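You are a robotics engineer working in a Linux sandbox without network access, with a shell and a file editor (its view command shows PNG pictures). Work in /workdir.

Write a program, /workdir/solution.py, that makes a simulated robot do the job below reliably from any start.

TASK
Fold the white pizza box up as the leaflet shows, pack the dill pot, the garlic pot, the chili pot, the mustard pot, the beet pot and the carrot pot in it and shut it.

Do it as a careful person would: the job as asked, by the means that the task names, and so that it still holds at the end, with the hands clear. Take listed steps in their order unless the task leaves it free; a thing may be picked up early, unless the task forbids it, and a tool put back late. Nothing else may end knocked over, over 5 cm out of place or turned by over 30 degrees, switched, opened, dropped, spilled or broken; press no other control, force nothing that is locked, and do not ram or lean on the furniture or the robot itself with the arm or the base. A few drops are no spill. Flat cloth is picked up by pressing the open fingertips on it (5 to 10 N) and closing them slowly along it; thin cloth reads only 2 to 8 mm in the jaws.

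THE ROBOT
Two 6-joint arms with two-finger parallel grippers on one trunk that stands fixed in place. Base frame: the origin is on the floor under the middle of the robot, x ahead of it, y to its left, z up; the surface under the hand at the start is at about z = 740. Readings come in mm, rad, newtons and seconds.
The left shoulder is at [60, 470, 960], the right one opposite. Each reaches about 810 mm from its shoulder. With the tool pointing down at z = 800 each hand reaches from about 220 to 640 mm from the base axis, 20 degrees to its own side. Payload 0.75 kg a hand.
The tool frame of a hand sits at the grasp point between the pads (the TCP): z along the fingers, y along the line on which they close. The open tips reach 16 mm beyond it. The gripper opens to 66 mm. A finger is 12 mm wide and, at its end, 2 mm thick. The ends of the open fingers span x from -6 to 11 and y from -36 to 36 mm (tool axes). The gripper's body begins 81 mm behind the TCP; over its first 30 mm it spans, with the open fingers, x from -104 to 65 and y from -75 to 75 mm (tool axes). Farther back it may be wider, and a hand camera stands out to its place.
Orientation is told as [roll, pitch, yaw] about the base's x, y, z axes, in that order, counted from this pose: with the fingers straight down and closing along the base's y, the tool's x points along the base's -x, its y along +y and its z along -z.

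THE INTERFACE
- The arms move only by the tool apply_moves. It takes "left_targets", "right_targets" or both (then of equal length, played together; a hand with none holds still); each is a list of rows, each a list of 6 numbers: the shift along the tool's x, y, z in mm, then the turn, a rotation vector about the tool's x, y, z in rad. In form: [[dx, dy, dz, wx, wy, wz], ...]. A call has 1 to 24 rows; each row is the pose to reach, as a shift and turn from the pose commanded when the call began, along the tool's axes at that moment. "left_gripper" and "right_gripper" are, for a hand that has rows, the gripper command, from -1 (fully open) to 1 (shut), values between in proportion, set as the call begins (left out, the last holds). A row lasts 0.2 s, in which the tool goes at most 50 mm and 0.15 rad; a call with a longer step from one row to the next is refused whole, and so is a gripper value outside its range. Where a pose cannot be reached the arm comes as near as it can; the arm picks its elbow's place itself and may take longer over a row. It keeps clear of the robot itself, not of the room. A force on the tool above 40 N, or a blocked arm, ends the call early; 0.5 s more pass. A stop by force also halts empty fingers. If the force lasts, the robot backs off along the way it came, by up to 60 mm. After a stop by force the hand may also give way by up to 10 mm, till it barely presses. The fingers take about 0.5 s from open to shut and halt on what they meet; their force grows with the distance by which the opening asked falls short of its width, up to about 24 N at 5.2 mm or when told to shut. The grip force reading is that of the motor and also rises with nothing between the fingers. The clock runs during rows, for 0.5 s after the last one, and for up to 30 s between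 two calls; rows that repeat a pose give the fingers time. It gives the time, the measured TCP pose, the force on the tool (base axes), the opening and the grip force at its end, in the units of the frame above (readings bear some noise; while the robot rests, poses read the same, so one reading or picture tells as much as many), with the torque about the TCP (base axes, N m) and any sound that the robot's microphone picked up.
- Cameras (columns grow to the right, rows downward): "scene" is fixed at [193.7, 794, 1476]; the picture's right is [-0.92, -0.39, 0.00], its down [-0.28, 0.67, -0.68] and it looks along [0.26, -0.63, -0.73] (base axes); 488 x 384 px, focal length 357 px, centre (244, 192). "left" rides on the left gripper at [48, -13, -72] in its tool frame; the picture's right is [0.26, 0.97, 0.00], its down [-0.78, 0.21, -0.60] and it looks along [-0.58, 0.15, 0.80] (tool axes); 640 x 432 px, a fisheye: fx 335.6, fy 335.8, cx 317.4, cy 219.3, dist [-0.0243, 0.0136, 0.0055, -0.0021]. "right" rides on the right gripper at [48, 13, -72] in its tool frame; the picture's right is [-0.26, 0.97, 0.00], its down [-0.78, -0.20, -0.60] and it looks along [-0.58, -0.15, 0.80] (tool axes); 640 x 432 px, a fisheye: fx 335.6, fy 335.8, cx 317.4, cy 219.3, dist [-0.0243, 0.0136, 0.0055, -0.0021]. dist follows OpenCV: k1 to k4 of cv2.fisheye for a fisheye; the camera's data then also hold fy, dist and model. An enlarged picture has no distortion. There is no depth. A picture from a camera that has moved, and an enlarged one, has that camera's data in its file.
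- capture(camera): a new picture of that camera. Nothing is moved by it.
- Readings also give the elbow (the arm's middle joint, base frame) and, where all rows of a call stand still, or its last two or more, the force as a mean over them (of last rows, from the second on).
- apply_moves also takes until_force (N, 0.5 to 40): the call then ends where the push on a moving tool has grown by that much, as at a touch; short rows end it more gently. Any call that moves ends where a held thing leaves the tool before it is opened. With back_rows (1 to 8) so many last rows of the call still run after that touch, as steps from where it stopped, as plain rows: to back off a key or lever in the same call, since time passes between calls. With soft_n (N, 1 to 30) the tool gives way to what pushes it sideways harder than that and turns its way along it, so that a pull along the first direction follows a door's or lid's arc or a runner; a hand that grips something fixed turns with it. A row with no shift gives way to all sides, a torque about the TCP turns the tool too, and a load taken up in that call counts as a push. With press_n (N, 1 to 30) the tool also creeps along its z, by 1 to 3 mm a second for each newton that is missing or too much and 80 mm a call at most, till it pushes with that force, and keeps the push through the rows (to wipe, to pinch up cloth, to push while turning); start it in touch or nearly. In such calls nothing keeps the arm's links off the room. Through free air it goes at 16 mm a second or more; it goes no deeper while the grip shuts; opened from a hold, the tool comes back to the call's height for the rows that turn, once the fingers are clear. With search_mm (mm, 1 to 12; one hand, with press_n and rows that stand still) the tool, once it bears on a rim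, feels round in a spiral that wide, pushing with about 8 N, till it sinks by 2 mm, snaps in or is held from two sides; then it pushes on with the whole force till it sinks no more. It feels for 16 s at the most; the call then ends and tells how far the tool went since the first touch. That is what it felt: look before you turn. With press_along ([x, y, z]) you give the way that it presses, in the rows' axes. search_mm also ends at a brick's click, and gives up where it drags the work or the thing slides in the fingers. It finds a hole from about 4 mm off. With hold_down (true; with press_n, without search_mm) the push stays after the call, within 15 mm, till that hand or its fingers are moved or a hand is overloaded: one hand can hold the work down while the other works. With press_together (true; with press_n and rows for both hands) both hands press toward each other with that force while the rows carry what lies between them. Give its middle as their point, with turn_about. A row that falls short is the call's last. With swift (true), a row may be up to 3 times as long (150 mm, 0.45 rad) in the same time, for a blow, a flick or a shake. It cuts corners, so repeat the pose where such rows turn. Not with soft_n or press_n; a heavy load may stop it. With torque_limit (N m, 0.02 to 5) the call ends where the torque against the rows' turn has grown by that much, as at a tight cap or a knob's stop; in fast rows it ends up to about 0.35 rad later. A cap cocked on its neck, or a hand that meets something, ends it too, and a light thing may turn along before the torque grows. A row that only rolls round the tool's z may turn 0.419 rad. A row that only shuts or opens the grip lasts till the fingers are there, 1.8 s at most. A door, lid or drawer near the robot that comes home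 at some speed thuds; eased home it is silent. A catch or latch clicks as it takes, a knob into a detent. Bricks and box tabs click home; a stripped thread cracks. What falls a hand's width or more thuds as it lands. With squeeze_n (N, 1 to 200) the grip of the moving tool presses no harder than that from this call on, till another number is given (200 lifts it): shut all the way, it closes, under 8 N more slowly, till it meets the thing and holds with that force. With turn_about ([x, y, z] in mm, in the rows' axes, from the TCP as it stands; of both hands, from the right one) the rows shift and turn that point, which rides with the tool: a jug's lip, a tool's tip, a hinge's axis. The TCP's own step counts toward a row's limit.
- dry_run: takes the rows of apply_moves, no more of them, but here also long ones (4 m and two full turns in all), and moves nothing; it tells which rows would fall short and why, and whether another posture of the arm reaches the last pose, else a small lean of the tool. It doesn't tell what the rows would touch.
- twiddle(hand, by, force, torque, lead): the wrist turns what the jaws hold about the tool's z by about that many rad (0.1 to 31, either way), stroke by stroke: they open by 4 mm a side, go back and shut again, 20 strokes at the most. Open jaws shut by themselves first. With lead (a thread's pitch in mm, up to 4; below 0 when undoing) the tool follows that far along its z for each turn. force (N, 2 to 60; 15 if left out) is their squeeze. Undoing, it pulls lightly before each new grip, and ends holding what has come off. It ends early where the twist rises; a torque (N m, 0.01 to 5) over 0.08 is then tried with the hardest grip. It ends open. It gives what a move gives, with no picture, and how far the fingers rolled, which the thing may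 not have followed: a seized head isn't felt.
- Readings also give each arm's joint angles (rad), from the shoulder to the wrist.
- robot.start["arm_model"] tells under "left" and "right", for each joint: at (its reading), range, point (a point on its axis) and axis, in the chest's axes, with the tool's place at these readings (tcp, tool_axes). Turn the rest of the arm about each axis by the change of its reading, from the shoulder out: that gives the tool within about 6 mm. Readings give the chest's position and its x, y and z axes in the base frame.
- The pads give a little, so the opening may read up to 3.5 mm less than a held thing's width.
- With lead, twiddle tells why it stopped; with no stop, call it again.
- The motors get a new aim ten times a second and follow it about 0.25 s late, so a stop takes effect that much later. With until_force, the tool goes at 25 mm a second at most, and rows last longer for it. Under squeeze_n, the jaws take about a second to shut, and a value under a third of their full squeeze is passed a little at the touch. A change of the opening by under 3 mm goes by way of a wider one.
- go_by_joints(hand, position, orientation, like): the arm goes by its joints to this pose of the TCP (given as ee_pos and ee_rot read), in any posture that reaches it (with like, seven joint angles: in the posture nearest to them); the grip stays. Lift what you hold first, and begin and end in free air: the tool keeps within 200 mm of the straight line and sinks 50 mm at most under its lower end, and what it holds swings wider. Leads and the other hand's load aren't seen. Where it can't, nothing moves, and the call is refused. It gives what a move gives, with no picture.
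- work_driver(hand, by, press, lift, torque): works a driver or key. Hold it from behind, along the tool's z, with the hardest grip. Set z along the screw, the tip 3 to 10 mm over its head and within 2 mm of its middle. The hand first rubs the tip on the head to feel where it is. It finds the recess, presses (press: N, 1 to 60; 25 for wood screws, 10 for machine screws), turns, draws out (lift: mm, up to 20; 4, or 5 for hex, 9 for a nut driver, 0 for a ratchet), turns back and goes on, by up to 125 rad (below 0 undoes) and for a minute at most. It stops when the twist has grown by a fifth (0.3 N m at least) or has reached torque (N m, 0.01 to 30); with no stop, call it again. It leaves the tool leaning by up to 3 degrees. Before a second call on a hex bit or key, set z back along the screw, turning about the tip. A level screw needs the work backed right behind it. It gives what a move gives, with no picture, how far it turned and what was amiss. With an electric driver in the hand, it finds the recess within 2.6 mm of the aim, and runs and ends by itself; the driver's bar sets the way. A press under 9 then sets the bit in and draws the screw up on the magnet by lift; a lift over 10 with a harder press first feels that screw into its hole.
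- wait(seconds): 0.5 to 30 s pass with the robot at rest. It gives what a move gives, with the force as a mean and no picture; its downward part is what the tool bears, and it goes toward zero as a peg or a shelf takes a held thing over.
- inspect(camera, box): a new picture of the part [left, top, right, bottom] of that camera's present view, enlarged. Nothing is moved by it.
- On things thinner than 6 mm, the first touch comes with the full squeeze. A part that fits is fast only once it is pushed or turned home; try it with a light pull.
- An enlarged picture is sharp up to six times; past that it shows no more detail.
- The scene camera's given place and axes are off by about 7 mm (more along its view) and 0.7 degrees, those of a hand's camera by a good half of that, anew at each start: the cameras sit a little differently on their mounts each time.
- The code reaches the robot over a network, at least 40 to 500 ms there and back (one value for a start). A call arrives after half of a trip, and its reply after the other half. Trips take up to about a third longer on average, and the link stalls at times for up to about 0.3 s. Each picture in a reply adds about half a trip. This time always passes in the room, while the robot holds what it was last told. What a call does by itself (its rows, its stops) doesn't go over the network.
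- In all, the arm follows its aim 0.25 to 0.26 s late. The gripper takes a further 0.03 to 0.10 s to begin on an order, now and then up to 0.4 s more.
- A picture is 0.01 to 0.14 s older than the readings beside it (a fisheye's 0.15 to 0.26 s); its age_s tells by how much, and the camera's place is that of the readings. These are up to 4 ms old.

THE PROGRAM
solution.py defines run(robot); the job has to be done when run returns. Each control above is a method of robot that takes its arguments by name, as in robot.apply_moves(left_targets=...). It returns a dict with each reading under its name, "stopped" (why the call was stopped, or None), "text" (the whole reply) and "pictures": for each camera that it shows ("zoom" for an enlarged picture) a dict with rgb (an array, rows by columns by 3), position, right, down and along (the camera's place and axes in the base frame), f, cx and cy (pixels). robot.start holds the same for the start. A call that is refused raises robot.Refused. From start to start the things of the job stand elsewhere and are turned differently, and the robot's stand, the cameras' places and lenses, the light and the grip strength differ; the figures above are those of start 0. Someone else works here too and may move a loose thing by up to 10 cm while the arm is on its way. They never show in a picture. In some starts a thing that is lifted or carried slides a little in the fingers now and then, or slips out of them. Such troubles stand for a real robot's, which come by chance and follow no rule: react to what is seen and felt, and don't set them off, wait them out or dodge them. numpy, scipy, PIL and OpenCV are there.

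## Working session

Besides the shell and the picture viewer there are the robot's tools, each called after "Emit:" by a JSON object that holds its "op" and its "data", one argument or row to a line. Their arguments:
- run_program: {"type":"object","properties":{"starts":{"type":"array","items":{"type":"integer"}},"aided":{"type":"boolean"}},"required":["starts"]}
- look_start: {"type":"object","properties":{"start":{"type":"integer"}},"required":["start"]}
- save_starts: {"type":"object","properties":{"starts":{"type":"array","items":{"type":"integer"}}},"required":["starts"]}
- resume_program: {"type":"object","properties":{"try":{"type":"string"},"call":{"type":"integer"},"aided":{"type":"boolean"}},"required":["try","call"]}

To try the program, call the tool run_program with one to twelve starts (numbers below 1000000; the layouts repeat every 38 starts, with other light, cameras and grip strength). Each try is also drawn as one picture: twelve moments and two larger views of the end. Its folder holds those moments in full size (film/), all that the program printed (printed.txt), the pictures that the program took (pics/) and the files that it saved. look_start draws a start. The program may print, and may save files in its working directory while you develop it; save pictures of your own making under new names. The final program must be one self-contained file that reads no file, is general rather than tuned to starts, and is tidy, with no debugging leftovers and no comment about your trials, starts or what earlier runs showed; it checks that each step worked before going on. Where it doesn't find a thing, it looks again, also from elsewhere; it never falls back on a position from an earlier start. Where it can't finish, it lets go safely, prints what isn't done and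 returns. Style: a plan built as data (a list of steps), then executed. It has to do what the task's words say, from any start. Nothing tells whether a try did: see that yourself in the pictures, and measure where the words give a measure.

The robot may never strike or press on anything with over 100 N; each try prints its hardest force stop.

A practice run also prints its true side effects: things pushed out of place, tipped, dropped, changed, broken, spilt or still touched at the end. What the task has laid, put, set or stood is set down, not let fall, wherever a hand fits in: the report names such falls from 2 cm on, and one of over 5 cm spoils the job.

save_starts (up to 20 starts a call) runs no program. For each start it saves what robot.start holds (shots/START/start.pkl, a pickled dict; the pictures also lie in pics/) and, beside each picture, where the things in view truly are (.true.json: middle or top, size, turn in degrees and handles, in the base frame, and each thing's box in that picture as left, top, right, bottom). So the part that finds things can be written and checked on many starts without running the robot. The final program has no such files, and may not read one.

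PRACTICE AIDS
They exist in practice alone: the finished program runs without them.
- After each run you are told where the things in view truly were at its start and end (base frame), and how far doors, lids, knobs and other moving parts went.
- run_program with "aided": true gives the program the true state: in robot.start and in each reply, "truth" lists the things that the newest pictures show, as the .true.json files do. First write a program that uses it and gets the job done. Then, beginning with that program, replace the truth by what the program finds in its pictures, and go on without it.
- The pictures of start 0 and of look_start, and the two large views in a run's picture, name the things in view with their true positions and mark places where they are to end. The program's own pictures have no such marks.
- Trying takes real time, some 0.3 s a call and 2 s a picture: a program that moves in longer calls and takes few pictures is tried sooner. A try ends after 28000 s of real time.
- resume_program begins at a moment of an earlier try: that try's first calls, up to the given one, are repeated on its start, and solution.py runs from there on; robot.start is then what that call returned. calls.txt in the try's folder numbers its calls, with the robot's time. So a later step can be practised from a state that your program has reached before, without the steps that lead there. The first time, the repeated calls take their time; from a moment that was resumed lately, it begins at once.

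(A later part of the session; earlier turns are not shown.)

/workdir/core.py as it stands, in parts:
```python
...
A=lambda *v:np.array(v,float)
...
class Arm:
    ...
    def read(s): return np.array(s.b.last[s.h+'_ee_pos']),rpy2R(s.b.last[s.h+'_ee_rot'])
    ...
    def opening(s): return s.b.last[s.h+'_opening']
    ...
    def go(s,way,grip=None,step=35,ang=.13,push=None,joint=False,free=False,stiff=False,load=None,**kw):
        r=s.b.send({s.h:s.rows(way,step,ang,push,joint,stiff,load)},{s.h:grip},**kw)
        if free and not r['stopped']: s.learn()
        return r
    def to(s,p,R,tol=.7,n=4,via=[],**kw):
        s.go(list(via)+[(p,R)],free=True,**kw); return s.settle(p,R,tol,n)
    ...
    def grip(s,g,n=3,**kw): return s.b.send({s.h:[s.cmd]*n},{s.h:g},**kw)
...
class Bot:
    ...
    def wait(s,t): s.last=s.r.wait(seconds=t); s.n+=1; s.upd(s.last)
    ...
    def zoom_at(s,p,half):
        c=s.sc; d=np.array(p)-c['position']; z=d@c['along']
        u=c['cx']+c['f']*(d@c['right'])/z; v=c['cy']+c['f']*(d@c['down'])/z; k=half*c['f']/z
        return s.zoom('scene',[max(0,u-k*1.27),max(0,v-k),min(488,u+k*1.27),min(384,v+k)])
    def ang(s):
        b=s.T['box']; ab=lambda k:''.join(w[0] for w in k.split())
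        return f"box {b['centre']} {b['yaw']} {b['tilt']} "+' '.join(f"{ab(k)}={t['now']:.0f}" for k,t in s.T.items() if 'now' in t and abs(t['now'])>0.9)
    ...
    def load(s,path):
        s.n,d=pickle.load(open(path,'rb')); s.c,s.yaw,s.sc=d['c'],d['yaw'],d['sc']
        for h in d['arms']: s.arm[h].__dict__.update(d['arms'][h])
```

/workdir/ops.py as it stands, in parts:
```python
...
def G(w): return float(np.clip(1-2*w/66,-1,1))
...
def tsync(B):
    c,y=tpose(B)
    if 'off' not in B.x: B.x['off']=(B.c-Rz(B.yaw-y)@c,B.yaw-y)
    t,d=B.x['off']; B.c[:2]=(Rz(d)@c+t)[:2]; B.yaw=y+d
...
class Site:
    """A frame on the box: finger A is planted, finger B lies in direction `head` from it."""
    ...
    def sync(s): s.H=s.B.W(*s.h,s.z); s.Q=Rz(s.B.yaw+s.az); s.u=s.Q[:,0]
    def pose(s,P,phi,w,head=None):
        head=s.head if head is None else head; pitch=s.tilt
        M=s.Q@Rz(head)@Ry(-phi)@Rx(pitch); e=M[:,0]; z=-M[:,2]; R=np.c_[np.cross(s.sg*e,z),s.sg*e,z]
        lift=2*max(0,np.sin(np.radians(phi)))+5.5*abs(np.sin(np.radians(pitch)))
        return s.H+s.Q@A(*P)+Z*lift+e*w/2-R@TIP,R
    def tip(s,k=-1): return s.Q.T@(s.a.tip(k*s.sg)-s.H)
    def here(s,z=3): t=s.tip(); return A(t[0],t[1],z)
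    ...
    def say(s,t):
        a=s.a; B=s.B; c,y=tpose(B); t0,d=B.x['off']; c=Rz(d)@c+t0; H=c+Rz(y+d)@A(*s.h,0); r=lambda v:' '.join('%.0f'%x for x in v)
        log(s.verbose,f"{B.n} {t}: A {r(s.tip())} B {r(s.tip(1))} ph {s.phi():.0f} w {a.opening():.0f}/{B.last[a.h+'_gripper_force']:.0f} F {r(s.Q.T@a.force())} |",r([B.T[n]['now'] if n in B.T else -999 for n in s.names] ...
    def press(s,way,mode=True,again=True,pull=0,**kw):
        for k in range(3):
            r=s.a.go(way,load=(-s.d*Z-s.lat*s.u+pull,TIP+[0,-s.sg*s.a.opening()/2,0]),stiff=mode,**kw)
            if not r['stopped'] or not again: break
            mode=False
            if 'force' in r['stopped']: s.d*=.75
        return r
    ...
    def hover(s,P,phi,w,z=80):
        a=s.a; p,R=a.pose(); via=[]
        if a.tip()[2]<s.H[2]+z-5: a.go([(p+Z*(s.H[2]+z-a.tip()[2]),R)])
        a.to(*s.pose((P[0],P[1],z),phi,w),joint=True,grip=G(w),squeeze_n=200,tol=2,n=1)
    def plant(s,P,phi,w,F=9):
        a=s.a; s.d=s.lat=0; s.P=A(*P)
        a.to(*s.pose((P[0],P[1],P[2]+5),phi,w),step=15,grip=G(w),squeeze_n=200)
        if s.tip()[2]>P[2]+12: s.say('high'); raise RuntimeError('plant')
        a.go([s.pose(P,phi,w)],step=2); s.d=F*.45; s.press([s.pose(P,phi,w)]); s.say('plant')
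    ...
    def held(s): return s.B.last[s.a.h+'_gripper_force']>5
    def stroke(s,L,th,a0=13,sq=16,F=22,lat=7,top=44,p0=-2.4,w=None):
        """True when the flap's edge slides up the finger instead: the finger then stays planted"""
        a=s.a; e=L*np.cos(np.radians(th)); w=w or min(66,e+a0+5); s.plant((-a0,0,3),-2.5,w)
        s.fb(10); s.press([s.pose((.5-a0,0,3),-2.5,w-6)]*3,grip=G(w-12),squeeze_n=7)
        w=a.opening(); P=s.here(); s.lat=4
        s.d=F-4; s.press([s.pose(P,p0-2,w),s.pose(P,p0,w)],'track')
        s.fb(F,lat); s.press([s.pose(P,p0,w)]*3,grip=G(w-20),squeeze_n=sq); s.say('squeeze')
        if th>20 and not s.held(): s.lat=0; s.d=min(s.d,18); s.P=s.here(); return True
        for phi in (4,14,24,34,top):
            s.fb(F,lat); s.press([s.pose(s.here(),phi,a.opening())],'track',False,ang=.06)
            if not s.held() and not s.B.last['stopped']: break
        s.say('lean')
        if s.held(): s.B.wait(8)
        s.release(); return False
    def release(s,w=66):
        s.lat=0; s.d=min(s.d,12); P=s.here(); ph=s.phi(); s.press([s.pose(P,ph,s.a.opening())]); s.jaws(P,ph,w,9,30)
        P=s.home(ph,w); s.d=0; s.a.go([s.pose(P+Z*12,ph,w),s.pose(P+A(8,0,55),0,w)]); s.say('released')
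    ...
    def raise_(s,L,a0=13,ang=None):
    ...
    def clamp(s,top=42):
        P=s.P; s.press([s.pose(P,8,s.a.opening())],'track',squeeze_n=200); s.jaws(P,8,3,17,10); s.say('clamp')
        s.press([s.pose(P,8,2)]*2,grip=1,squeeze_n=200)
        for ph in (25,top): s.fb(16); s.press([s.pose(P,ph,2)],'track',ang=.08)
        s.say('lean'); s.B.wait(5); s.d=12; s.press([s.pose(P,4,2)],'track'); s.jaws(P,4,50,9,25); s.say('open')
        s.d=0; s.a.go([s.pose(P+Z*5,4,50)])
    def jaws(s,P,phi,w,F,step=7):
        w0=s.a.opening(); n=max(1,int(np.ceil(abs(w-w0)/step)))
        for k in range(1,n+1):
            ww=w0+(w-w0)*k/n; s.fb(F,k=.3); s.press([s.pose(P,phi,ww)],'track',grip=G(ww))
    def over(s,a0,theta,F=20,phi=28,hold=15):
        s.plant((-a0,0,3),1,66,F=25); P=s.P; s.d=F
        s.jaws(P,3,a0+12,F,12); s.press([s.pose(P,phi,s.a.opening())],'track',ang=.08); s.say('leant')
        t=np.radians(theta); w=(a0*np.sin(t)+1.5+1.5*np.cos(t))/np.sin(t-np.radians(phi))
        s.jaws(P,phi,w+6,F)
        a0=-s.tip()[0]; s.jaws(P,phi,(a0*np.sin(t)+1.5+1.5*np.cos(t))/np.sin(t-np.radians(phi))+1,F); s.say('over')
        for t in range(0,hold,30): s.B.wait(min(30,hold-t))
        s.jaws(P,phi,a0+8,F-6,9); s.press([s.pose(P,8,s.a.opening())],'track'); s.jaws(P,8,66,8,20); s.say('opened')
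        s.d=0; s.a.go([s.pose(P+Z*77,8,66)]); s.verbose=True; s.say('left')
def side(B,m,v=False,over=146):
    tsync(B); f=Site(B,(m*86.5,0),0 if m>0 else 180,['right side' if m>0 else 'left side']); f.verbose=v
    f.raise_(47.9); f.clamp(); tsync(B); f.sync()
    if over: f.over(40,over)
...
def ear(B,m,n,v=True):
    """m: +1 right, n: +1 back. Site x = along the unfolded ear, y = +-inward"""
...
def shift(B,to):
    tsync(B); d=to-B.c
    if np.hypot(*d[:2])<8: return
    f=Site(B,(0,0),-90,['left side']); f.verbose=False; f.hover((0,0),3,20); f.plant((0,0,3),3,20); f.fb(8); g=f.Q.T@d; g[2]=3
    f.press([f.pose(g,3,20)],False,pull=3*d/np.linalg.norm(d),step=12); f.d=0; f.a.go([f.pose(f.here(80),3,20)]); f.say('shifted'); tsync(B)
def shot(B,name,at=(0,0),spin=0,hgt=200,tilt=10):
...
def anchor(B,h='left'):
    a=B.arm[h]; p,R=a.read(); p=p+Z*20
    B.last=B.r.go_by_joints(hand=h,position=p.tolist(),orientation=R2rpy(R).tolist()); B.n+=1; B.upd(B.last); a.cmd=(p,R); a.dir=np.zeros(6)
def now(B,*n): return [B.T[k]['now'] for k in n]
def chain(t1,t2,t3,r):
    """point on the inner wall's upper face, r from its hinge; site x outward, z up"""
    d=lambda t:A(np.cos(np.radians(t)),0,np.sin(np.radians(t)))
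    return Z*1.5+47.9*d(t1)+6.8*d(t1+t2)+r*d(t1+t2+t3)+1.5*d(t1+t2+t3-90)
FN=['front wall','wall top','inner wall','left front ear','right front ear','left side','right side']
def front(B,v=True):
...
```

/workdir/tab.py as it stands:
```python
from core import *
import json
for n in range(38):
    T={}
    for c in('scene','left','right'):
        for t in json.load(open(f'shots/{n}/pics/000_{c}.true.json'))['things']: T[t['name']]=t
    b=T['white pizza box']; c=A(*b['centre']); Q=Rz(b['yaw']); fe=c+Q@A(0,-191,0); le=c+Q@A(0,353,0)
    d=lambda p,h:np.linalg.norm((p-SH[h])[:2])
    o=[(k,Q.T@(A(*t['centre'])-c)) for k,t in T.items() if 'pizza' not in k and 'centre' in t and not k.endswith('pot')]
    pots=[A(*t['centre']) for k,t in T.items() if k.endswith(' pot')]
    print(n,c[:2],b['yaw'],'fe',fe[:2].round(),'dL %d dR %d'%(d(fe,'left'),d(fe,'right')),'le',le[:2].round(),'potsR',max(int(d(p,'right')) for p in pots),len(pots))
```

View /workdir/runs/044_start15/shot_front.png

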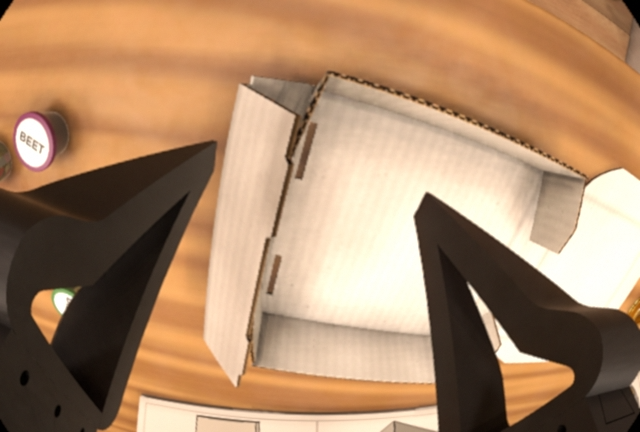

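View /workdir/start0/pics/000_scene.png

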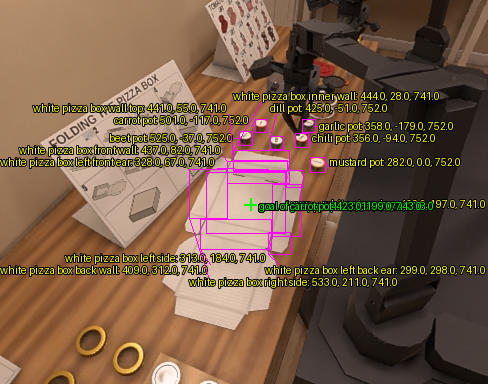

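```bash
cd /workdir; python tab.py; ls runs/044_start15 runs/044_start15/film; tail -5 runs/044_start15/calls.txt; python -c "
import pickle
d=pickle.load(open('runs/044_start15/shot_front.pkl','rb'))
for k,t in d[5].items(): print(k,{a:b for a,b in t.items() if a!='name'})
"; nproc; free -g
```

```text
0 [423. 197.] 7.0 fe [446.   7.] dL 602 dR 614 le [380. 547.] potsR 635 6
1 [365.  83.] -9.0 fe [ 335. -106.] dL 638 dR 456 le [420. 432.] potsR 595 6
2 [450. 200.] 12.0 fe [490.  13.] dL 627 dR 646 le [377. 545.] potsR 680 6
3 [389. 238.] -17.0 fe [333.  55.] dL 496 dR 592 le [492. 576.] potsR 620 6
4 [418. 157.] 16.0 fe [471. -27.] dL 644 dR 604 le [321. 496.] potsR 636 6
5 [485. 162.] 7.0 fe [508. -28.] dL 669 dR 629 le [442. 512.] potsR 639 6
6 [400. 231.] 30.0 fe [496.  66.] dL 594 dR 690 le [224. 537.] potsR 666 6
7 [500. 340.] 33.0 fe [604. 180.] dL 616 dR 847 le [308. 636.] potsR 787 6
8 [442. 126.] -26.0 fe [358. -46.] dL 595 dR 518 le [597. 443.] potsR 608 6
9 [453. 257.] 24.0 fe [531.  83.] dL 609 dR 725 le [309. 579.] potsR 679 6
10 [359. 170.] -20.0 fe [294.  -9.] dL 533 dR 516 le [480. 502.] potsR 576 6
11 [379. 112.] -3.0 fe [369. -79.] dL 629 dR 498 le [397. 465.] potsR 668 6
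12 [378. 223.] 3.0 fe [388.  32.] dL 546 dR 599 le [360. 576.] potsR 686 6
13 [459. 187.] -32.0 fe [358.  25.] dL 535 dR 577 le [646. 486.] potsR 622 6
14 [450.  65.] 10.0 fe [ 483. -123.] dL 728 dR 547 le [389. 413.] potsR 631 6
15 [395. 236.] -11.0 fe [359.  49.] dL 516 dR 598 le [462. 583.] potsR 639 6
16 [429. 230.] 14.0 fe [475.  45.] dL 594 dR 661 le [344. 573.] potsR 671 6
17 [477. 135.] -1.0 fe [474. -56.] dL 669 dR 585 le [483. 488.] potsR 671 6
18 [403. 110.] 30.0 fe [498. -55.] dL 684 dR 603 le [227. 416.] potsR 651 6
19 [447. 289.] 35.0 fe [557. 133.] dL 600 dR 780 le [245. 578.] potsR 809 6
20 [349. 233.] 2.0 fe [356.  42.] dL 520 dR 591 le [337. 586.] potsR 751 6
21 [452. 306.] 37.0 fe [567. 153.] dL 597 dR 803 le [240. 588.] potsR 843 6
22 [478. 139.] -7.0 fe [455. -51.] dL 653 dR 575 le [521. 489.] potsR 579 6
23 [423. 140.] -11.0 fe [387. -47.] dL 611 dR 533 le [490. 487.] potsR 704 6
24 [409. 153.] -5.0 fe [392. -37.] dL 606 dR 545 le [440. 505.] potsR 655 6
25 [362.  46.] -24.0 fe [ 284. -128.] dL 639 dR 408 le [506. 368.] potsR 701 6
26 [407. 150.] 10.0 fe [440. -38.] dL 634 dR 575 le [346. 498.] potsR 695 6
27 [420. 114.] 22.0 fe [492. -63.] dL 685 dR 593 le [288. 441.] potsR 635 6
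28 [468. 277.] 24.0 fe [546. 103.] dL 609 dR 750 le [324. 599.] potsR 694 6
29 [448. 229.] 29.0 fe [541.  62.] dL 630 dR 716 le [277. 538.] potsR 651 6
30 [517. 211.] -8.0 fe [490.  22.] dL 621 dR 653 le [566. 561.] potsR 638 6
31 [412.  81.] 13.0 fe [ 455. -105.] dL 697 dR 537 le [333. 425.] potsR 673 6
32 [431. 189.] 25.0 fe [512.  16.] dL 640 dR 663 le [282. 509.] potsR 638 6
33 [432. 262.] -2.0 fe [425.  71.] dL 540 dR 652 le [444. 615.] potsR 697 6
34 [464. 158.] -7.0 fe [441. -32.] dL 629 dR 580 le [507. 508.] potsR 605 6
35 [482. 101.] -6.0 fe [462. -89.] dL 688 dR 553 le [519. 452.] potsR 604 6
36 [353. 254.] -3.0 fe [343.  63.] dL 495 dR 603 le [371. 607.] potsR 807 6
37 [418. 246.] -25.0 fe [337.  73.] dL 484 dR 609 le [567. 566.] potsR 782 6
runs/044_start15:
calls.txt
film
film.png
front.pkl
log.txt
pics
printed.txt
shot_front.pkl
shot_front.png
solution.py
st.pkl

runs/044_start15/film:
00_45s.png
01_68s.png
02_110s.png
03_138s.png
04_191s.png
05_256s.png
06_356s.png
07_450s.png
08_617s.png
09_771s.png
10_1007s.png
11_1090s.png
695 1085.2 s apply_moves
696 1087.5 s apply_moves
697 1088.9 s apply_moves
698 1089.7 s apply_moves
699 1089.8 s capture
box {'centre': [418.0, 247.0, 742.0], 'size': [173.0, 183.0, 3.0], 'yaw': -5.0, 'tilt': 0, 'foot_top_z': [740.0, 743.0]}
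dill pot {'centre': [514.0, -20.0, 752.0], 'size': [42.0, 42.0, 25.0], 'yaw': -24.0, 'tilt': 0, 'foot_top_z': [740.0, 765.0]}
inside {'top': [418.0, 249.0, 743.0], 'size': [146.0, 146.0], 'yaw': -5.0}
garlic pot {'centre': [583.0, -192.0, 752.0], 'size': [42.0, 42.0, 25.0], 'yaw': -119.0, 'tilt': 0, 'foot_top_z': [740.0, 765.0]}
chili pot {'centre': [393.0, -92.0, 752.0], 'size': [42.0, 42.0, 25.0], 'yaw': 168.0, 'tilt': 0, 'foot_top_z': [740.0, 765.0]}
mustard pot {'centre': [468.0, -202.0, 752.0], 'size': [42.0, 42.0, 25.0], 'yaw': -83.0, 'tilt': 0, 'foot_top_z': [740.0, 765.0]}
beet pot {'centre': [368.0, -21.0, 752.0], 'size': [42.0, 42.0, 25.0], 'yaw': 66.0, 'tilt': 0, 'foot_top_z': [740.0, 765.0]}
carrot pot {'centre': [496.0, -120.0, 752.0], 'size': [42.0, 42.0, 25.0], 'yaw': 120.0, 'tilt': 0, 'foot_top_z': [740.0, 765.0]}
left side {'centre': [326.0, 256.0, 765.0], 'moves': 'turns', 'axis': [0.09, 1.0, 0.0], 'pivot': [332.0, 255.0, 742.0], 'now': 76.3, 'shut_open': [90.0, 0.0]}
right side {'centre': [511.0, 239.0, 765.0], 'moves': 'turns', 'axis': [-0.09, -1.0, 0.0], 'pivot': [504.0, 239.0, 742.0], 'now': 73.3, 'shut_open': [90.0, 0.0]}
front wall {'centre': [408.0, 141.0, 761.0], 'moves': 'turns', 'axis': [-1.0, 0.09, 0.0], 'pivot': [410.0, 156.0, 741.0], 'now': 52.1, 'shut_open': [90.0, 0.0]}
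back wall {'centre': [417.0, 337.0, 742.0], 'moves': 'turns', 'axis': [1.0, -0.05, 0.0], 'pivot': [416.0, 313.0, 741.0], 'now': 0.0, 'shut_open': [90.0, 0.0]}
wall top {'centre': [407.0, 124.0, 782.0], 'moves': 'turns', 'axis': [-1.0, 0.09, 0.0], 'pivot': [407.0, 127.0, 779.0], 'now': 0.1, 'shut_open': [90.0, 0.0]}
left back ear {'centre': [360.0, 344.0, 771.0], 'handles': [[383.0, 345.0, 767.0]], 'moves': 'turns', 'axis': [0.24, -0.02, -0.97], 'pivot': [334.0, 343.0, 766.0], 'now': 82.9, 'shut_open': [90.0, 0.0]}
left front ear {'centre': [346.0, 160.0, 772.0], 'handles': [[369.0, 154.0, 767.0]], 'moves': 'turns', 'axis': [-0.24, 0.02, 0.97], 'pivot': [318.0, 168.0, 766.0], 'now': 79.5, 'shut_open': [90.0, 0.0]}
right back ear {'centre': [494.0, 332.0, 772.0], 'handles': [[473.0, 337.0, 774.0]], 'moves': 'turns', 'axis': [0.29, -0.03, 0.96], 'pivot': [519.0, 327.0, 765.0], 'now': 82.8, 'shut_open': [90.0, 0.0]}
right front ear {'centre': [475.0, 149.0, 773.0], 'handles': [[452.0, 148.0, 775.0]], 'moves': 'turns', 'axis': [-0.29, 0.03, -0.96], 'pivot': [503.0, 151.0, 765.0], 'now': 81.9, 'shut_open': [90.0, 0.0]}
inner wall {'centre': [408.0, 137.0, 804.0], 'handles': [[409.0, 146.0, 816.0]], 'moves': 'turns', 'axis': [-1.0, 0.09, 0.0], 'pivot': [407.0, 122.0, 785.0], 'now': 75.3, 'shut_open': [90.0, 0.0]}
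left lid wing {'centre': [316.0, 445.0, 742.0], 'handles': [[304.0, 457.0, 742.0]], 'moves': 'turns', 'axis': [0.06, 1.0, 0.0], 'pivot': [335.0, 441.0, 741.0], 'now': 0.3, 'shut_open': [90.0, 0.0]}
pizza box leaflet {'centre': [746.0, 232.0, 873.0], 'size': [420.0, 193.0, 265.0], 'yaw': -85.0, 'tilt': 0, 'foot_top_z': [740.0, 1005.0]}
right lid wing {'centre': [530.0, 442.0, 742.0], 'handles': [[544.0, 451.0, 742.0]], 'moves': 'turns', 'axis': [-0.08, -1.0, 0.0], 'pivot': [511.0, 440.0, 742.0], 'now': 0.3, 'shut_open': [90.0, 0.0]}
lid {'centre': [417.0, 436.0, 741.0], 'moves': 'turns', 'axis': [1.0, -0.06, 0.0], 'pivot': [412.0, 350.0, 741.0], 'now': 0.0, 'shut_open': [90.0, 0.0]}
2
               total        used        free      shared  buff/cache   available
Mem:               3           0           3           0           0           3
Swap:              0           0           0
```

```bash
cd /workdir; cat >> ops.py <<'EOF'
def reclose(B,m,hold=3,v=False):
    tsync(B); f=Site(B,(m*86.5,0),0 if m>0 else 180,['right side' if m>0 else 'left side']); f.verbose=v
    f.hover((-22,0),2,66,z=75); f.plant((-22,0,3),2,66,F=20); P=f.P; f.d=12
    f.jaws(P,9,22,12,15); f.say('closed'); B.wait(hold); f.jaws(P,5,56,9,20); f.d=0; f.a.go([f.pose(P+Z*75,5,56)]); f.verbose=True; f.say('left')
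def roll2(B):
    tsync(B); f=Site(B,(0,-91.7),-90,FN); a=f.a; t1,t2,t3=now(B,*FN[:3]); r=42; w=62
    P=chain(t1,t2,t3,r); f.hover(P+A(8,0,0),5,w,z=P[2]+25); f.say('hover'); a.to(*f.pose(P+A(3,0,2),5,w))
    for dx,z in ((-10,P[2]-3),(-20,P[2]-7),(-30,P[2]-12),(-40,62),(-50,56),(-56,50),(-60,43)):
        a.go([f.pose((P[0]+dx,0,z),5,w)],step=5); f.say('roll')
    B.zoom_at(f.H,110); tsync(B); f.sync(); x=f.tip()[0]
    for z in (36,30,24):
        a.go([f.pose((x,0,z),0,w)],step=4); f.say('down')
    B.zoom_at(f.H,110); tsync(B); f.sync(); x=f.tip()[0]
    for ww in (50,40,32,24,16,10):
        a.go([f.pose((max(x,3-ww),0,18),0,ww)]*2,grip=G(ww)); f.say('pinch')
    a.grip(1,3); f.say('full'); B.zoom_at(f.H,110); return f
EOF
cat > solution.py <<'EOF'
import sys; sys.path.insert(0,'/workdir')
from ops import *
def run(robot):
    B=Bot(robot); B.load('/workdir/runs/044_start15/front.pkl'); B.x=pickle.load(open('/workdir/runs/044_start15/front.pkl','rb'))[1]['x']; B.L.cmd=B.L.read()
    anchor(B); B.zoom_at(B.c,200); print(B.ang())
    reclose(B,-1); reclose(B,1); print(B.ang())
    f=roll2(B)
EOF
```

```text
(no output)
```

Emit:
{"op": "resume_program", "data": {
  "try": "044_start15",
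  "call": 699,
  "aided": true
}}

```text
start 15: the program ran to its end; ended at 1147 s after 62 calls; force stops 4, the hardest at 42 N; side effects: none; picture: runs/045_start15/film.png
truly, at the start (base frame, mm): white pizza box middle [395.0, 236.0, 741.0], turned -11.0 degrees; dill pot middle [514.0, -20.0, 752.0], turned -24.0 degrees; white pizza box inside top [396.0, 237.0, 743.0], turned -11.0 degrees; garlic pot middle [583.0, -192.0, 752.0], turned -119.0 degrees; chili pot middle [393.0, -92.0, 752.0], turned 168.0 degrees; mustard pot middle [468.0, -202.0, 752.0], turned -83.0 degrees; beet pot middle [368.0, -21.0, 752.0], turned 66.0 degrees; carrot pot middle [496.0, -120.0, 752.0], turned 120.0 degrees; white pizza box front wall middle [374.0, 122.0, 741.0], turned to -0.0 degrees (shut 90.0, open 0.0); white pizza box wall top middle [369.0, 95.0, 741.0], turned to -0.0 degrees (shut 90.0, open 0.0); white pizza box left side middle [286.0, 256.0, 741.0], turned to 0.0 degrees (shut 90.0, open 0.0); white pizza box left front ear middle [265.0, 140.0, 741.0], turned to -0.0 degrees (shut 90.0, open 0.0); white pizza box inner wall middle [364.0, 68.0, 741.0], turned to 0.0 degrees (shut 90.0, open 0.0); white pizza box right side middle [504.0, 215.0, 741.0], turned to 0.0 degrees (shut 90.0, open 0.0); white pizza box right front ear middle [482.0, 100.0, 741.0], turned to -0.0 degrees (shut 90.0, open 0.0); white pizza box back wall middle [416.0, 349.0, 741.0], turned to -0.0 degrees (shut 90.0, open 0.0)
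truly, at the end (base frame, mm): white pizza box middle [336.0, 284.0, 742.0], turned -16.0 degrees; dill pot middle [514.0, -20.0, 752.0], turned -24.0 degrees; white pizza box inside top [337.0, 285.0, 743.0], turned -16.0 degrees; garlic pot middle [583.0, -192.0, 752.0], turned -119.0 degrees; chili pot middle [393.0, -92.0, 752.0], turned 168.0 degrees; mustard pot middle [468.0, -202.0, 752.0], turned -83.0 degrees; beet pot middle [368.0, -21.0, 752.0], turned 66.0 degrees; carrot pot middle [496.0, -120.0, 752.0], turned 120.0 degrees; white pizza box wall top middle [296.0, 146.0, 742.0], turned to -0.0 degrees (shut 90.0, open 0.0); white pizza box front wall middle [303.0, 173.0, 742.0], turned to 0.0 degrees (shut 90.0, open 0.0); white pizza box inner wall middle [288.0, 121.0, 741.0], turned to 0.0 degrees (shut 90.0, open 0.0); white pizza box right front ear middle [409.0, 140.0, 742.0], turned to 0.4 degrees (shut 90.0, open 0.0); white pizza box left front ear middle [197.0, 202.0, 744.0], turned to 0.0 degrees (shut 90.0, open 0.0); white pizza box right side middle [442.0, 252.0, 742.0], turned to 0.3 degrees (shut 90.0, open 0.0); white pizza box left side middle [230.0, 315.0, 744.0], turned to 7.1 degrees (shut 90.0, open 0.0); white pizza box back wall middle [369.0, 395.0, 741.0], turned to -0.0 degrees (shut 90.0, open 0.0)
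truly, parts that move: white pizza box front wall turns from 90 (shut) to 0 (open) degrees: -0 at the start, -0.1 to 0.4 on the way, 0 at the end; white pizza box wall top turns from 90 (shut) to 0 (open) degrees: -0 at the start, -0.2 to 0.4 on the way, -0 at the end; white pizza box left side turns from 90 (shut) to 0 (open) degrees: 0 at the start, 0 to 19.4 on the way, 7.1 at the end; white pizza box left front ear turns from 90 (shut) to 0 (open) degrees: -0 at the start, -0 to 0.7 on the way, 0 at the end; white pizza box inner wall turns from 90 (shut) to 0 (open) degrees: 0 at the start, 0 to 0.2 on the way, 0 at the end; white pizza box right side turns from 90 (shut) to 0 (open) degrees: 0 at the start, -0.1 to 0.3 on the way, 0.3 at the end; white pizza box right front ear turns from 90 (shut) to 0 (open) degrees: -0 at the start, -0.1 to 0.5 on the way, 0.4 at the end; white pizza box back wall turns from 90 (shut) to 0 (open) degrees: -0 at the start, -0.1 to 1.2 on the way, -0 at the end
box [333.0, 279.0, 742.0] -16.0 0 ls=8
717 left: A -21 -0 80 B 35 -0 86 ph 5 w 56/0 F -0 -0 -2 | 7 | -5 1 -0 
734 left: A -25 1 74 B 30 1 77 ph 4 w 56/0 F 0 -1 -3 | 0 | -3 1 -0 
box [335.0, 279.0, 741.0] -16.0 0 ls=7
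736 hover: A 105 -1 23 B 167 -1 29 ph 5 w 61/0 F -0 -1 -0 | 0 -0 0 0 0 7 0 | 0 0 0 
742 roll: A 100 -1 4 B 160 -1 11 ph 6 w 61/0 F 7 3 8 | -0 -0 0 0 0 7 0 | -1 -0 0 
743 roll: A 100 -0 4 B 159 -2 11 ph 7 w 60/0 F 8 1 16 | -0 -0 0 0 0 7 0 | -1 1 0 
744 roll: A 99 -1 4 B 158 -3 12 ph 8 w 59/0 F 12 1 24 | -0 -0 0 0 0 7 0 | -1 0 0 
745 roll: A 55 -5 55 B 116 -5 59 ph 4 w 62/0 F 1 1 -2 | 0 -0 0 0 0 7 0 | -5 -1 -0 
746 roll: A 46 -1 51 B 108 -2 56 ph 5 w 62/0 F 2 3 -1 | 0 -0 0 0 0 7 0 | -5 -1 -0 
747 roll: A 41 -2 47 B 103 -2 52 ph 5 w 62/0 F 1 2 -2 | 0 -0 0 0 0 7 0 | -5 -1 -0 
748 roll: A 37 -1 43 B 99 -1 48 ph 5 w 62/0 F 0 2 -0 | 0 -0 0 0 0 7 0 | -5 -1 -0 
750 down: A 40 -1 34 B 101 -1 34 ph -0 w 62/0 F -2 -2 -0 | 0 -0 0 0 0 7 0 | 0 0 0 
751 down: A 43 2 29 B 104 2 29 ph 0 w 62/0 F -1 -1 2 | 0 -0 0 0 0 7 0 | 0 0 0 
752 down: A 41 -0 21 B 102 0 21 ph 0 w 62/0 F 1 1 2 | 0 -0 0 0 0 7 0 | 0 0 0 
754 pinch: A 40 -1 15 B 90 -1 15 ph 0 w 51/0 F -0 1 2 | 0 -0 0 0 0 7 0 | 0 0 0 
755 pinch: A 39 -2 14 B 78 -2 14 ph -1 w 40/0 F 3 2 -3 | 0 -0 0 0 0 7 0 | 0 0 0 
756 pinch: A 40 -2 12 B 72 -2 12 ph -0 w 32/0 F 1 2 -2 | 0 -0 0 0 0 7 0 | 0 0 0 
757 pinch: A 38 -3 13 B 63 -4 12 ph -1 w 24/0 F 2 1 -2 | 0 -0 0 0 0 7 0 | 0 0 0 
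758 pinch: A 40 -2 13 B 56 -2 13 ph -0 w 16/0 F 2 3 -1 | 0 -0 0 0 0 7 0 | 0 0 0 
759 pinch: A 39 -4 13 B 49 -4 13 ph -1 w 11/0 F 2 3 -1 | 0 -0 0 0 0 7 0 | 0 0 0 
760 full: A 43 -4 13 B 44 -4 13 ph -1 w 0/20 F 1 2 -3 | 0 -0 0 0 0 7 0 | 0 0 0
```

```bash
cd /workdir; grep -n TXT runs/044_start15/printed.txt | cut -c1-150; sed -n 1,42p runs/044_start15/log.txt | cut -c1-120; head -40 runs/045_start15/calls.txt | tail -3; diff <(head -699 runs/044_start15/calls.txt) <(head -699 runs/045_start15/calls.txt) | head -12
```

```text
1:   TXT 83 stopped in row 1 (left hand): the force on the tool passed its limit at 40 N ; 
2:   TXT 157 stopped in row 1 (left hand): the force on the tool passed its limit at 40 N ; 
3:   TXT 159 stopped in row 1 (left hand): the force on the tool passed its limit at 40 N ; 
10:   TXT 392 stopped in row 2 (left hand): the force on the tool passed its limit at 40 N ; 
site left side left -1 0 3.86
32 plant: A -0 -0 3 B 20 -0 4 ph 3 w 20/0 F -1 -1 16 | 0 | 0 0 0 
34 shifted: A -1 26 81 B 20 26 82 ph 3 w 20/0 F 1 -0 -3 | 0 | 1 3 0 
site left side left -1 0 1.90
41 plant: A -14 1 4 B 52 1 1 ph -3 w 66/0 F 3 -2 12 | 0 | 0 0 0 
44 squeeze: A -8 1 3 B 46 1 1 ph -2 w 54/14 F 12 -2 25 | 1 | -1 0 0 
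47 lean: A -6 2 4 B 29 2 20 ph 24 w 39/0 F 6 -0 14 | 9 | -9 1 0 
51 released: A -18 2 60 B 48 2 60 ph 0 w 66/0 F -2 2 -1 | 8 | -28 2 0 
58 plant: A -13 1 4 B 52 1 1 ph -3 w 66/0 F -0 -0 13 | 8 | -0 0 0 
61 squeeze: A -8 0 3 B 47 0 1 ph -2 w 54/14 F 10 -1 23 | 9 | 0 -0 -0 
66 lean: A -5 -0 4 B 27 -0 35 ph 44 w 44/15 F 9 -2 23 | 53 | -5 0 0 
70 released: A 0 1 58 B 66 1 59 ph 0 w 66/0 F -3 1 -1 | 28 | -8 1 0 
77 plant: A -13 0 4 B 47 1 1 ph -3 w 60/0 F 0 -3 12 | 28 | 0 0 0 
80 squeeze: A -8 -0 3 B 30 -0 1 ph -3 w 38/7 F 0 2 18 | 49 | 3 -0 -0 
81 lean: A -8 -1 3 B 24 -1 5 ph 4 w 32/0 F 6 -0 21 | 63 | 3 -0 -0 
87 released: A 13 -5 57 B 79 -5 58 ph 0 w 66/0 F -2 1 -2 | 32 | 7 -3 -1 
94 plant: A -14 -1 4 B 45 -1 1 ph -3 w 59/0 F 2 -3 11 | 32 | 0 -0 -0 
97 squeeze: A -10 -1 3 B 23 -1 1 ph -3 w 33/6 F 2 1 17 | 56 | 1 0 -0 
98 lean: A -10 -1 3 B 21 -1 5 ph 4 w 31/0 F 8 0 22 | 66 | 1 0 -0 
103 released: A 5 -3 57 B 71 -3 57 ph 0 w 66/0 F -3 1 -2 | 34 | 11 -1 -1 
110 plant: A -14 -1 4 B 44 -1 1 ph -3 w 58/0 F 4 -2 11 | 34 | -1 1 0 
113 squeeze: A -10 -1 3 B 19 -1 2 ph -3 w 29/7 F -2 4 15 | 60 | 0 1 -0 
114 lean: A -10 -1 3 B 17 -1 5 ph 4 w 27/0 F 7 -1 24 | 69 | 0 1 -0 
118 released: A -4 -4 57 B 61 -4 57 ph 0 w 66/0 F -2 1 -2 | 36 | -1 -1 -0 
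125 plant: A -13 0 3 B 43 0 1 ph -3 w 56/0 F 3 -1 13 | 36 | -0 -0 -0 
128 squeeze: A -9 0 3 B 17 0 2 ph -3 w 27/5 F 0 3 16 | 62 | 0 -0 -0 
132 clamp: A -5 -1 3 B 1 -1 4 ph 9 w 6/9 F 8 -4 25 | 93 | 0 0 0 
135 lean: A -5 -0 3 B -4 -0 4 ph 43 w 2/30 F 8 -2 16 | 126 | -4 0 -0 
139 open: A -13 -2 4 B 38 -1 6 ph 3 w 51/2 F -5 2 6 | 73 | -5 -1 0 
147 plant: A -38 -0 3 B 27 0 4 ph 1 w 65/0 F 2 -1 21 | 73 | 0 0 0 
150 leant: A -36 -1 4 B 8 -1 28 ph 29 w 50/0 F 4 -2 24 | 96 | 3 0 -0 
155 over: A -33 -1 4 B -12 -1 16 ph 30 w 24/6 F 10 -2 23 | 137 | 3 0 -0 
163 opened: A -41 -2 3 B 24 -2 12 ph 7 w 66/0 F -6 2 5 | 82 | -24 -1 2 
164 left: A -39 -3 79 B 26 -2 88 ph 8 w 66/0 F -0 0 -1 | 82 | -24 -1 2 
site left side left -1 0 3.47
173 plant: A 2 1 3 B 22 1 4 ph 3 w 20/0 F -1 -1 10 | 82 | 1 1 0 
175 shifted: A 5 -33 78 B 25 -33 79 ph 3 w 20/0 F -0 0 -2 | 82 | 2 -23 -2 
site right side left 1 10 1.59
184 plant: A -11 -1 3 B 55 -0 1 ph -2 w 66/1 F -0 1 13 | 0 | 0 -1 -0 
187 squeeze: A -7 -1 3 B 47 -1 1 ph -2 w 54/14 F 13 -3 21 | 0 | -1 -1 -0 
191 lean: A -12 -0 4 B 20 -0 25 ph 34 w 38/0 F 9 -2 19 | 7 | -14 0 1 
195 released: A -12 -1 57 B 54 -1 57 ph 0 w 66/0 F -4 2 0 | 7 | -24 -2 0 
38 65.8 s apply_moves
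39 66.6 s apply_moves
40 67.8 s apply_moves
29,699c29,699
< 29 53.5 s apply_moves
< 30 54.4 s apply_moves
< 31 55.6 s apply_moves
< 32 56.4 s apply_moves
< 33 57.5 s apply_moves
< 34 58.7 s apply_moves
< 35 62.7 s apply_moves
< 36 63.6 s apply_moves
< 37 65.2 s apply_moves
< 38 66.0 s apply_moves
< 39 66.8 s apply_moves
```

```bash
cd /workdir; awk '/site wall top/{f=1} f' runs/044_start15/log.txt | cut -c1-130; grep -n -A14 "site right front ear" runs/044_start15/log.txt | cut -c1-120 | head -42
```

```text
site wall top left -1 0 1.86
600 plant: A -13 1 4 B 52 1 1 ph -3 w 65/0 F -2 -2 13 | 0 -0 | 0 0 0 
603 squeeze: A -9 -0 3 B 45 -0 0 ph -3 w 54/14 F 11 3 18 | 1 -0 | -2 -0 -0 
608 lean: A -21 -6 4 B 13 -6 36 ph 44 w 47/14 F 6 1 26 | 5 46 | -19 -6 -2 
613 released: A -12 -4 58 B 54 -4 57 ph -1 w 66/0 F -4 -3 1 | -0 26 | -21 -2 -2 
620 plant: A -14 -0 3 B 46 -1 1 ph -3 w 60/0 F -4 -2 14 | -0 26 | 0 0 0 
623 squeeze: A -9 -1 3 B 25 -1 1 ph -4 w 35/3 F 4 -3 23 | 8 44 | -1 -1 -0 
628 clamp: A -8 -4 3 B -2 -4 4 ph 8 w 6/9 F 7 5 15 | 10 87 | -6 -4 -1 
631 lean: A -7 -5 4 B -6 -6 5 ph 42 w 2/30 F 1 -0 25 | 13 119 | -7 -5 -1 
635 open: A -16 -3 3 B 35 -2 6 ph 3 w 51/2 F -6 -5 14 | 0 69 | -14 -2 -0 
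642 plant: A -38 1 3 B 28 1 4 ph 1 w 66/0 F -1 -1 16 | 0 68 | 1 1 0 
645 leant: A -38 -1 4 B 5 -2 26 ph 27 w 49/0 F 5 6 15 | 5 96 | 1 -2 -1 
649 over: A -37 -3 4 B -16 -3 15 ph 28 w 23/0 F 5 5 15 | 9 141 | 0 -3 -1 
656 opened: A -41 -3 3 B 25 -3 11 ph 7 w 66/1 F -5 -6 18 | 2 85 | -4 -4 -1 
657 left: A -38 -1 80 B 27 -0 89 ph 8 w 65/0 F -0 1 -2 | 2 85 | -4 -5 -1 
site front wall left -1 0 3.30
667 plant: A -6 -0 3 B 59 -0 1 ph -2 w 65/0 F -2 -0 12 | 0 2 85 78 80 76 72 | 0 0 0 
670 squeeze: A -4 -1 3 B 52 -2 1 ph -3 w 56/14 F 9 2 17 | 0 1 92 78 80 76 72 | -3 -1 -1 
675 lean: A -15 -6 4 B 23 -6 41 ph 44 w 53/15 F 7 3 27 | 47 6 101 78 83 76 72 | -14 -4 -2 
680 released: A 26 8 58 B 92 8 58 ph -0 w 66/0 F -2 -4 1 | 23 2 86 78 82 76 72 | 18 11 0 
685 plant: A -10 0 4 B 55 -0 1 ph -3 w 66/0 F -2 -1 12 | 23 2 86 78 82 76 72 | 0 0 0 
688 squeeze: A -7 -0 3 B 30 -0 1 ph -3 w 37/4 F 3 -2 22 | 48 0 85 78 82 76 72 | -2 -0 0 
690 leant: A -9 -2 4 B 19 -2 27 ph 40 w 36/0 F -2 0 21 | 89 0 77 93 102 76 72 | -3 -1 -0 
691 upright: A -6 -3 4 B 18 -3 24 ph 40 w 31/0 F 1 2 20 | 92 0 75 96 103 76 73 | -4 -1 -0 
696 left: A -30 -2 103 B 35 -2 115 ph 10 w 66/0 F -2 -3 0 | 52 0 75 80 82 76 73 | -5 -2 -0 
64:site right front ear left 1 0 2.33
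65-286 plant: A 7 -46 3 B 24 18 5 ph 2 w 66/0 F -1 1 18 | 0 78 | 1 0 0 
66-288 ear: A 6 -45 3 B 21 4 6 ph 3 w 52/0 F 6 8 14 | 13 80 | -0 -0 -0 
67-290 ear: A 7 -46 3 B 24 -4 5 ph 3 w 45/0 F 6 7 16 | 21 85 | -0 0 -0 
68-292 ear: A 6 -46 3 B 28 -20 6 ph 4 w 34/0 F 5 7 16 | 39 85 | -0 -0 -0 
69-294 ear: A 7 -47 3 B 24 -37 5 ph 5 w 20/0 F 6 7 16 | 62 85 | 0 0 -0 
70-296 ear: A 8 -48 3 B 14 -47 3 ph 5 w 6/0 F 7 6 19 | 78 84 | 1 -1 -1 
71-303 left: A 6 -47 79 B 60 -31 82 ph 3 w 56/0 F 1 0 -1 | 44 78 | -5 -1 -1 
72:site right front ear left -1 0 2.43
73-313 plant: A -21 -22 3 B 42 -3 5 ph 2 w 66/0 F -0 -1 14 | 44 78 | 0 0 0 
74-315 ear: A -19 -24 3 B 19 -22 5 ph 3 w 38/0 F 5 7 12 | 66 77 | 1 -1 0 
75-317 ear: A -19 -24 3 B 10 -27 5 ph 4 w 29/0 F 6 7 15 | 81 77 | 1 -2 -0 
76-319 ear: A -19 -27 3 B -2 -32 4 ph 5 w 17/0 F 5 4 17 | 102 76 | 2 -3 -0 
77-321 ear: A -19 -27 3 B -13 -31 3 ph 5 w 7/0 F -2 -5 25 | 120 73 | 2 -4 -1 
78-327 left: A -25 -23 78 B 31 -30 80 ph 3 w 56/0 F 0 1 -2 | 71 73 | -3 -3 -0 
79:site right front ear left -1 0 2.86
80-333 plant: A -43 -28 3 B 23 -25 4 ph 1 w 66/0 F -0 -1 21 | 71 73 | 0 0 0 
81-335 ear: A -38 -29 3 B 4 -34 5 ph 3 w 43/0 F 6 6 12 | 92 72 | 3 0 0 
82-337 ear: A -36 -30 3 B -8 -36 5 ph 4 w 29/0 F 6 7 13 | 114 72 | 6 -1 -0 
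83-339 ear: A -36 -30 3 B -18 -34 4 ph 6 w 18/0 F 4 4 15 | 132 72 | 6 -2 -0 
84-341 ear: A -36 -32 3 B -23 -34 4 ph 5 w 13/17 F 5 4 18 | 138 72 | 4 -2 1 
85-347 left: A -43 -26 80 B 14 -23 83 ph 3 w 57/0 F 1 1 -1 | 82 72 | -3 -2 2 
86-site left side left -1 0 3.38
87-356 plant: A 2 1 3 B 22 1 4 ph 3 w 20/0 F -2 -3 7 | 81 | 0 0 -0 
88-358 shifted: A 12 17 81 B 33 17 82 ph 3 w 20/0 F 0 0 -2 | 81 | 8 12 1 
89-site left front ear left -1 0 3.68
90-368 plant: A 9 50 4 B 26 -13 5 ph 1 w 66/0 F -1 -1 15 | -0 81 | 0 0 0 
91-370 ear: A 9 46 4 B 23 -4 6 ph 2 w 52/0 F -1 -1 20 | 12 83 | -1 -4 -1 
92-372 ear: A 8 45 3 B 25 3 5 ph 2 w 45/1 F -2 -3 22 | 22 86 | -1 -5 -0 
93-374 ear: A 9 44 3 B 31 17 5 ph 3 w 35/0 F -2 -4 22 | 40 87 | 0 -6 -0 
```

```bash
cd /workdir; python - <<'EOF'
s=open('ops.py').read()
s=s.replace("if th>20 and not s.held(): s.lat=0;","if th>20 and (not s.held() or a.opening()<w-9): s.lat=0;")
s=s.replace("""        P=s.P; s.press([s.pose(P,8,s.a.opening())],'track',squeeze_n=200); s.jaws(P,8,3,17,10); s.say('clamp')""",
"""        P=s.P; s.press([s.pose(P,-2,s.a.opening())],'track',squeeze_n=200)
        if s.a.opening()>30: s.jaws(P,-2,26,17,10)
        s.press([s.pose(P,8,s.a.opening())],'track'); s.jaws(P,8,3,17,10); s.say('clamp')""")
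s=s.replace("s.jaws(P,phi,a0+8,F-6,9);","s.d=8; s.press([s.pose(P,phi,s.a.opening())],'track'); s.jaws(P,phi,a0+8,9,8);")
s=s.replace("s.lat=0; s.d=min(s.d,12); P=s.here()","s.lat=0; s.d=min(s.d,8); P=s.here()")
s+='''def wing(B,m,v=False,over=146):
    tsync(B); f=Site(B,(m*82.3,240),0 if m>0 else 180,['right lid wing' if m>0 else 'left lid wing']); f.verbose=v
    f.raise_(39.5); f.clamp(); tsync(B); f.sync()
    if over: f.over(38,over)
'''
open('ops.py','w').write(s)
EOF
cat > solution.py <<'EOF'
import sys; sys.path.insert(0,'/workdir')
from ops import *
def run(robot):
    B=Bot(robot); B.load('/workdir/runs/014_start15/cal.pkl'); a=B.L; B.x['home']=H=B.c+A(20,-5,0)
    shift(B,H); side(B,-1); shift(B,H); side(B,1)
    for m,n in ((1,-1),(-1,-1),(1,1),(-1,1)): shift(B,H); ear(B,m,n,False)
    print(B.ang()); shift(B,H); front(B,False); print(B.ang())
    reclose(B,-1); reclose(B,1); shift(B,H+A(0,-30,0)); print(B.ang())
    f=roll2(B); f.jaws(f.here(18),0,40,0); a.go([f.pose(f.here(90),0,40)]); f.say('off'); shot(B,'rolled',(0,-60)); print(B.ang()); print(list(B.T))
EOF
```

```text
(no output)
```

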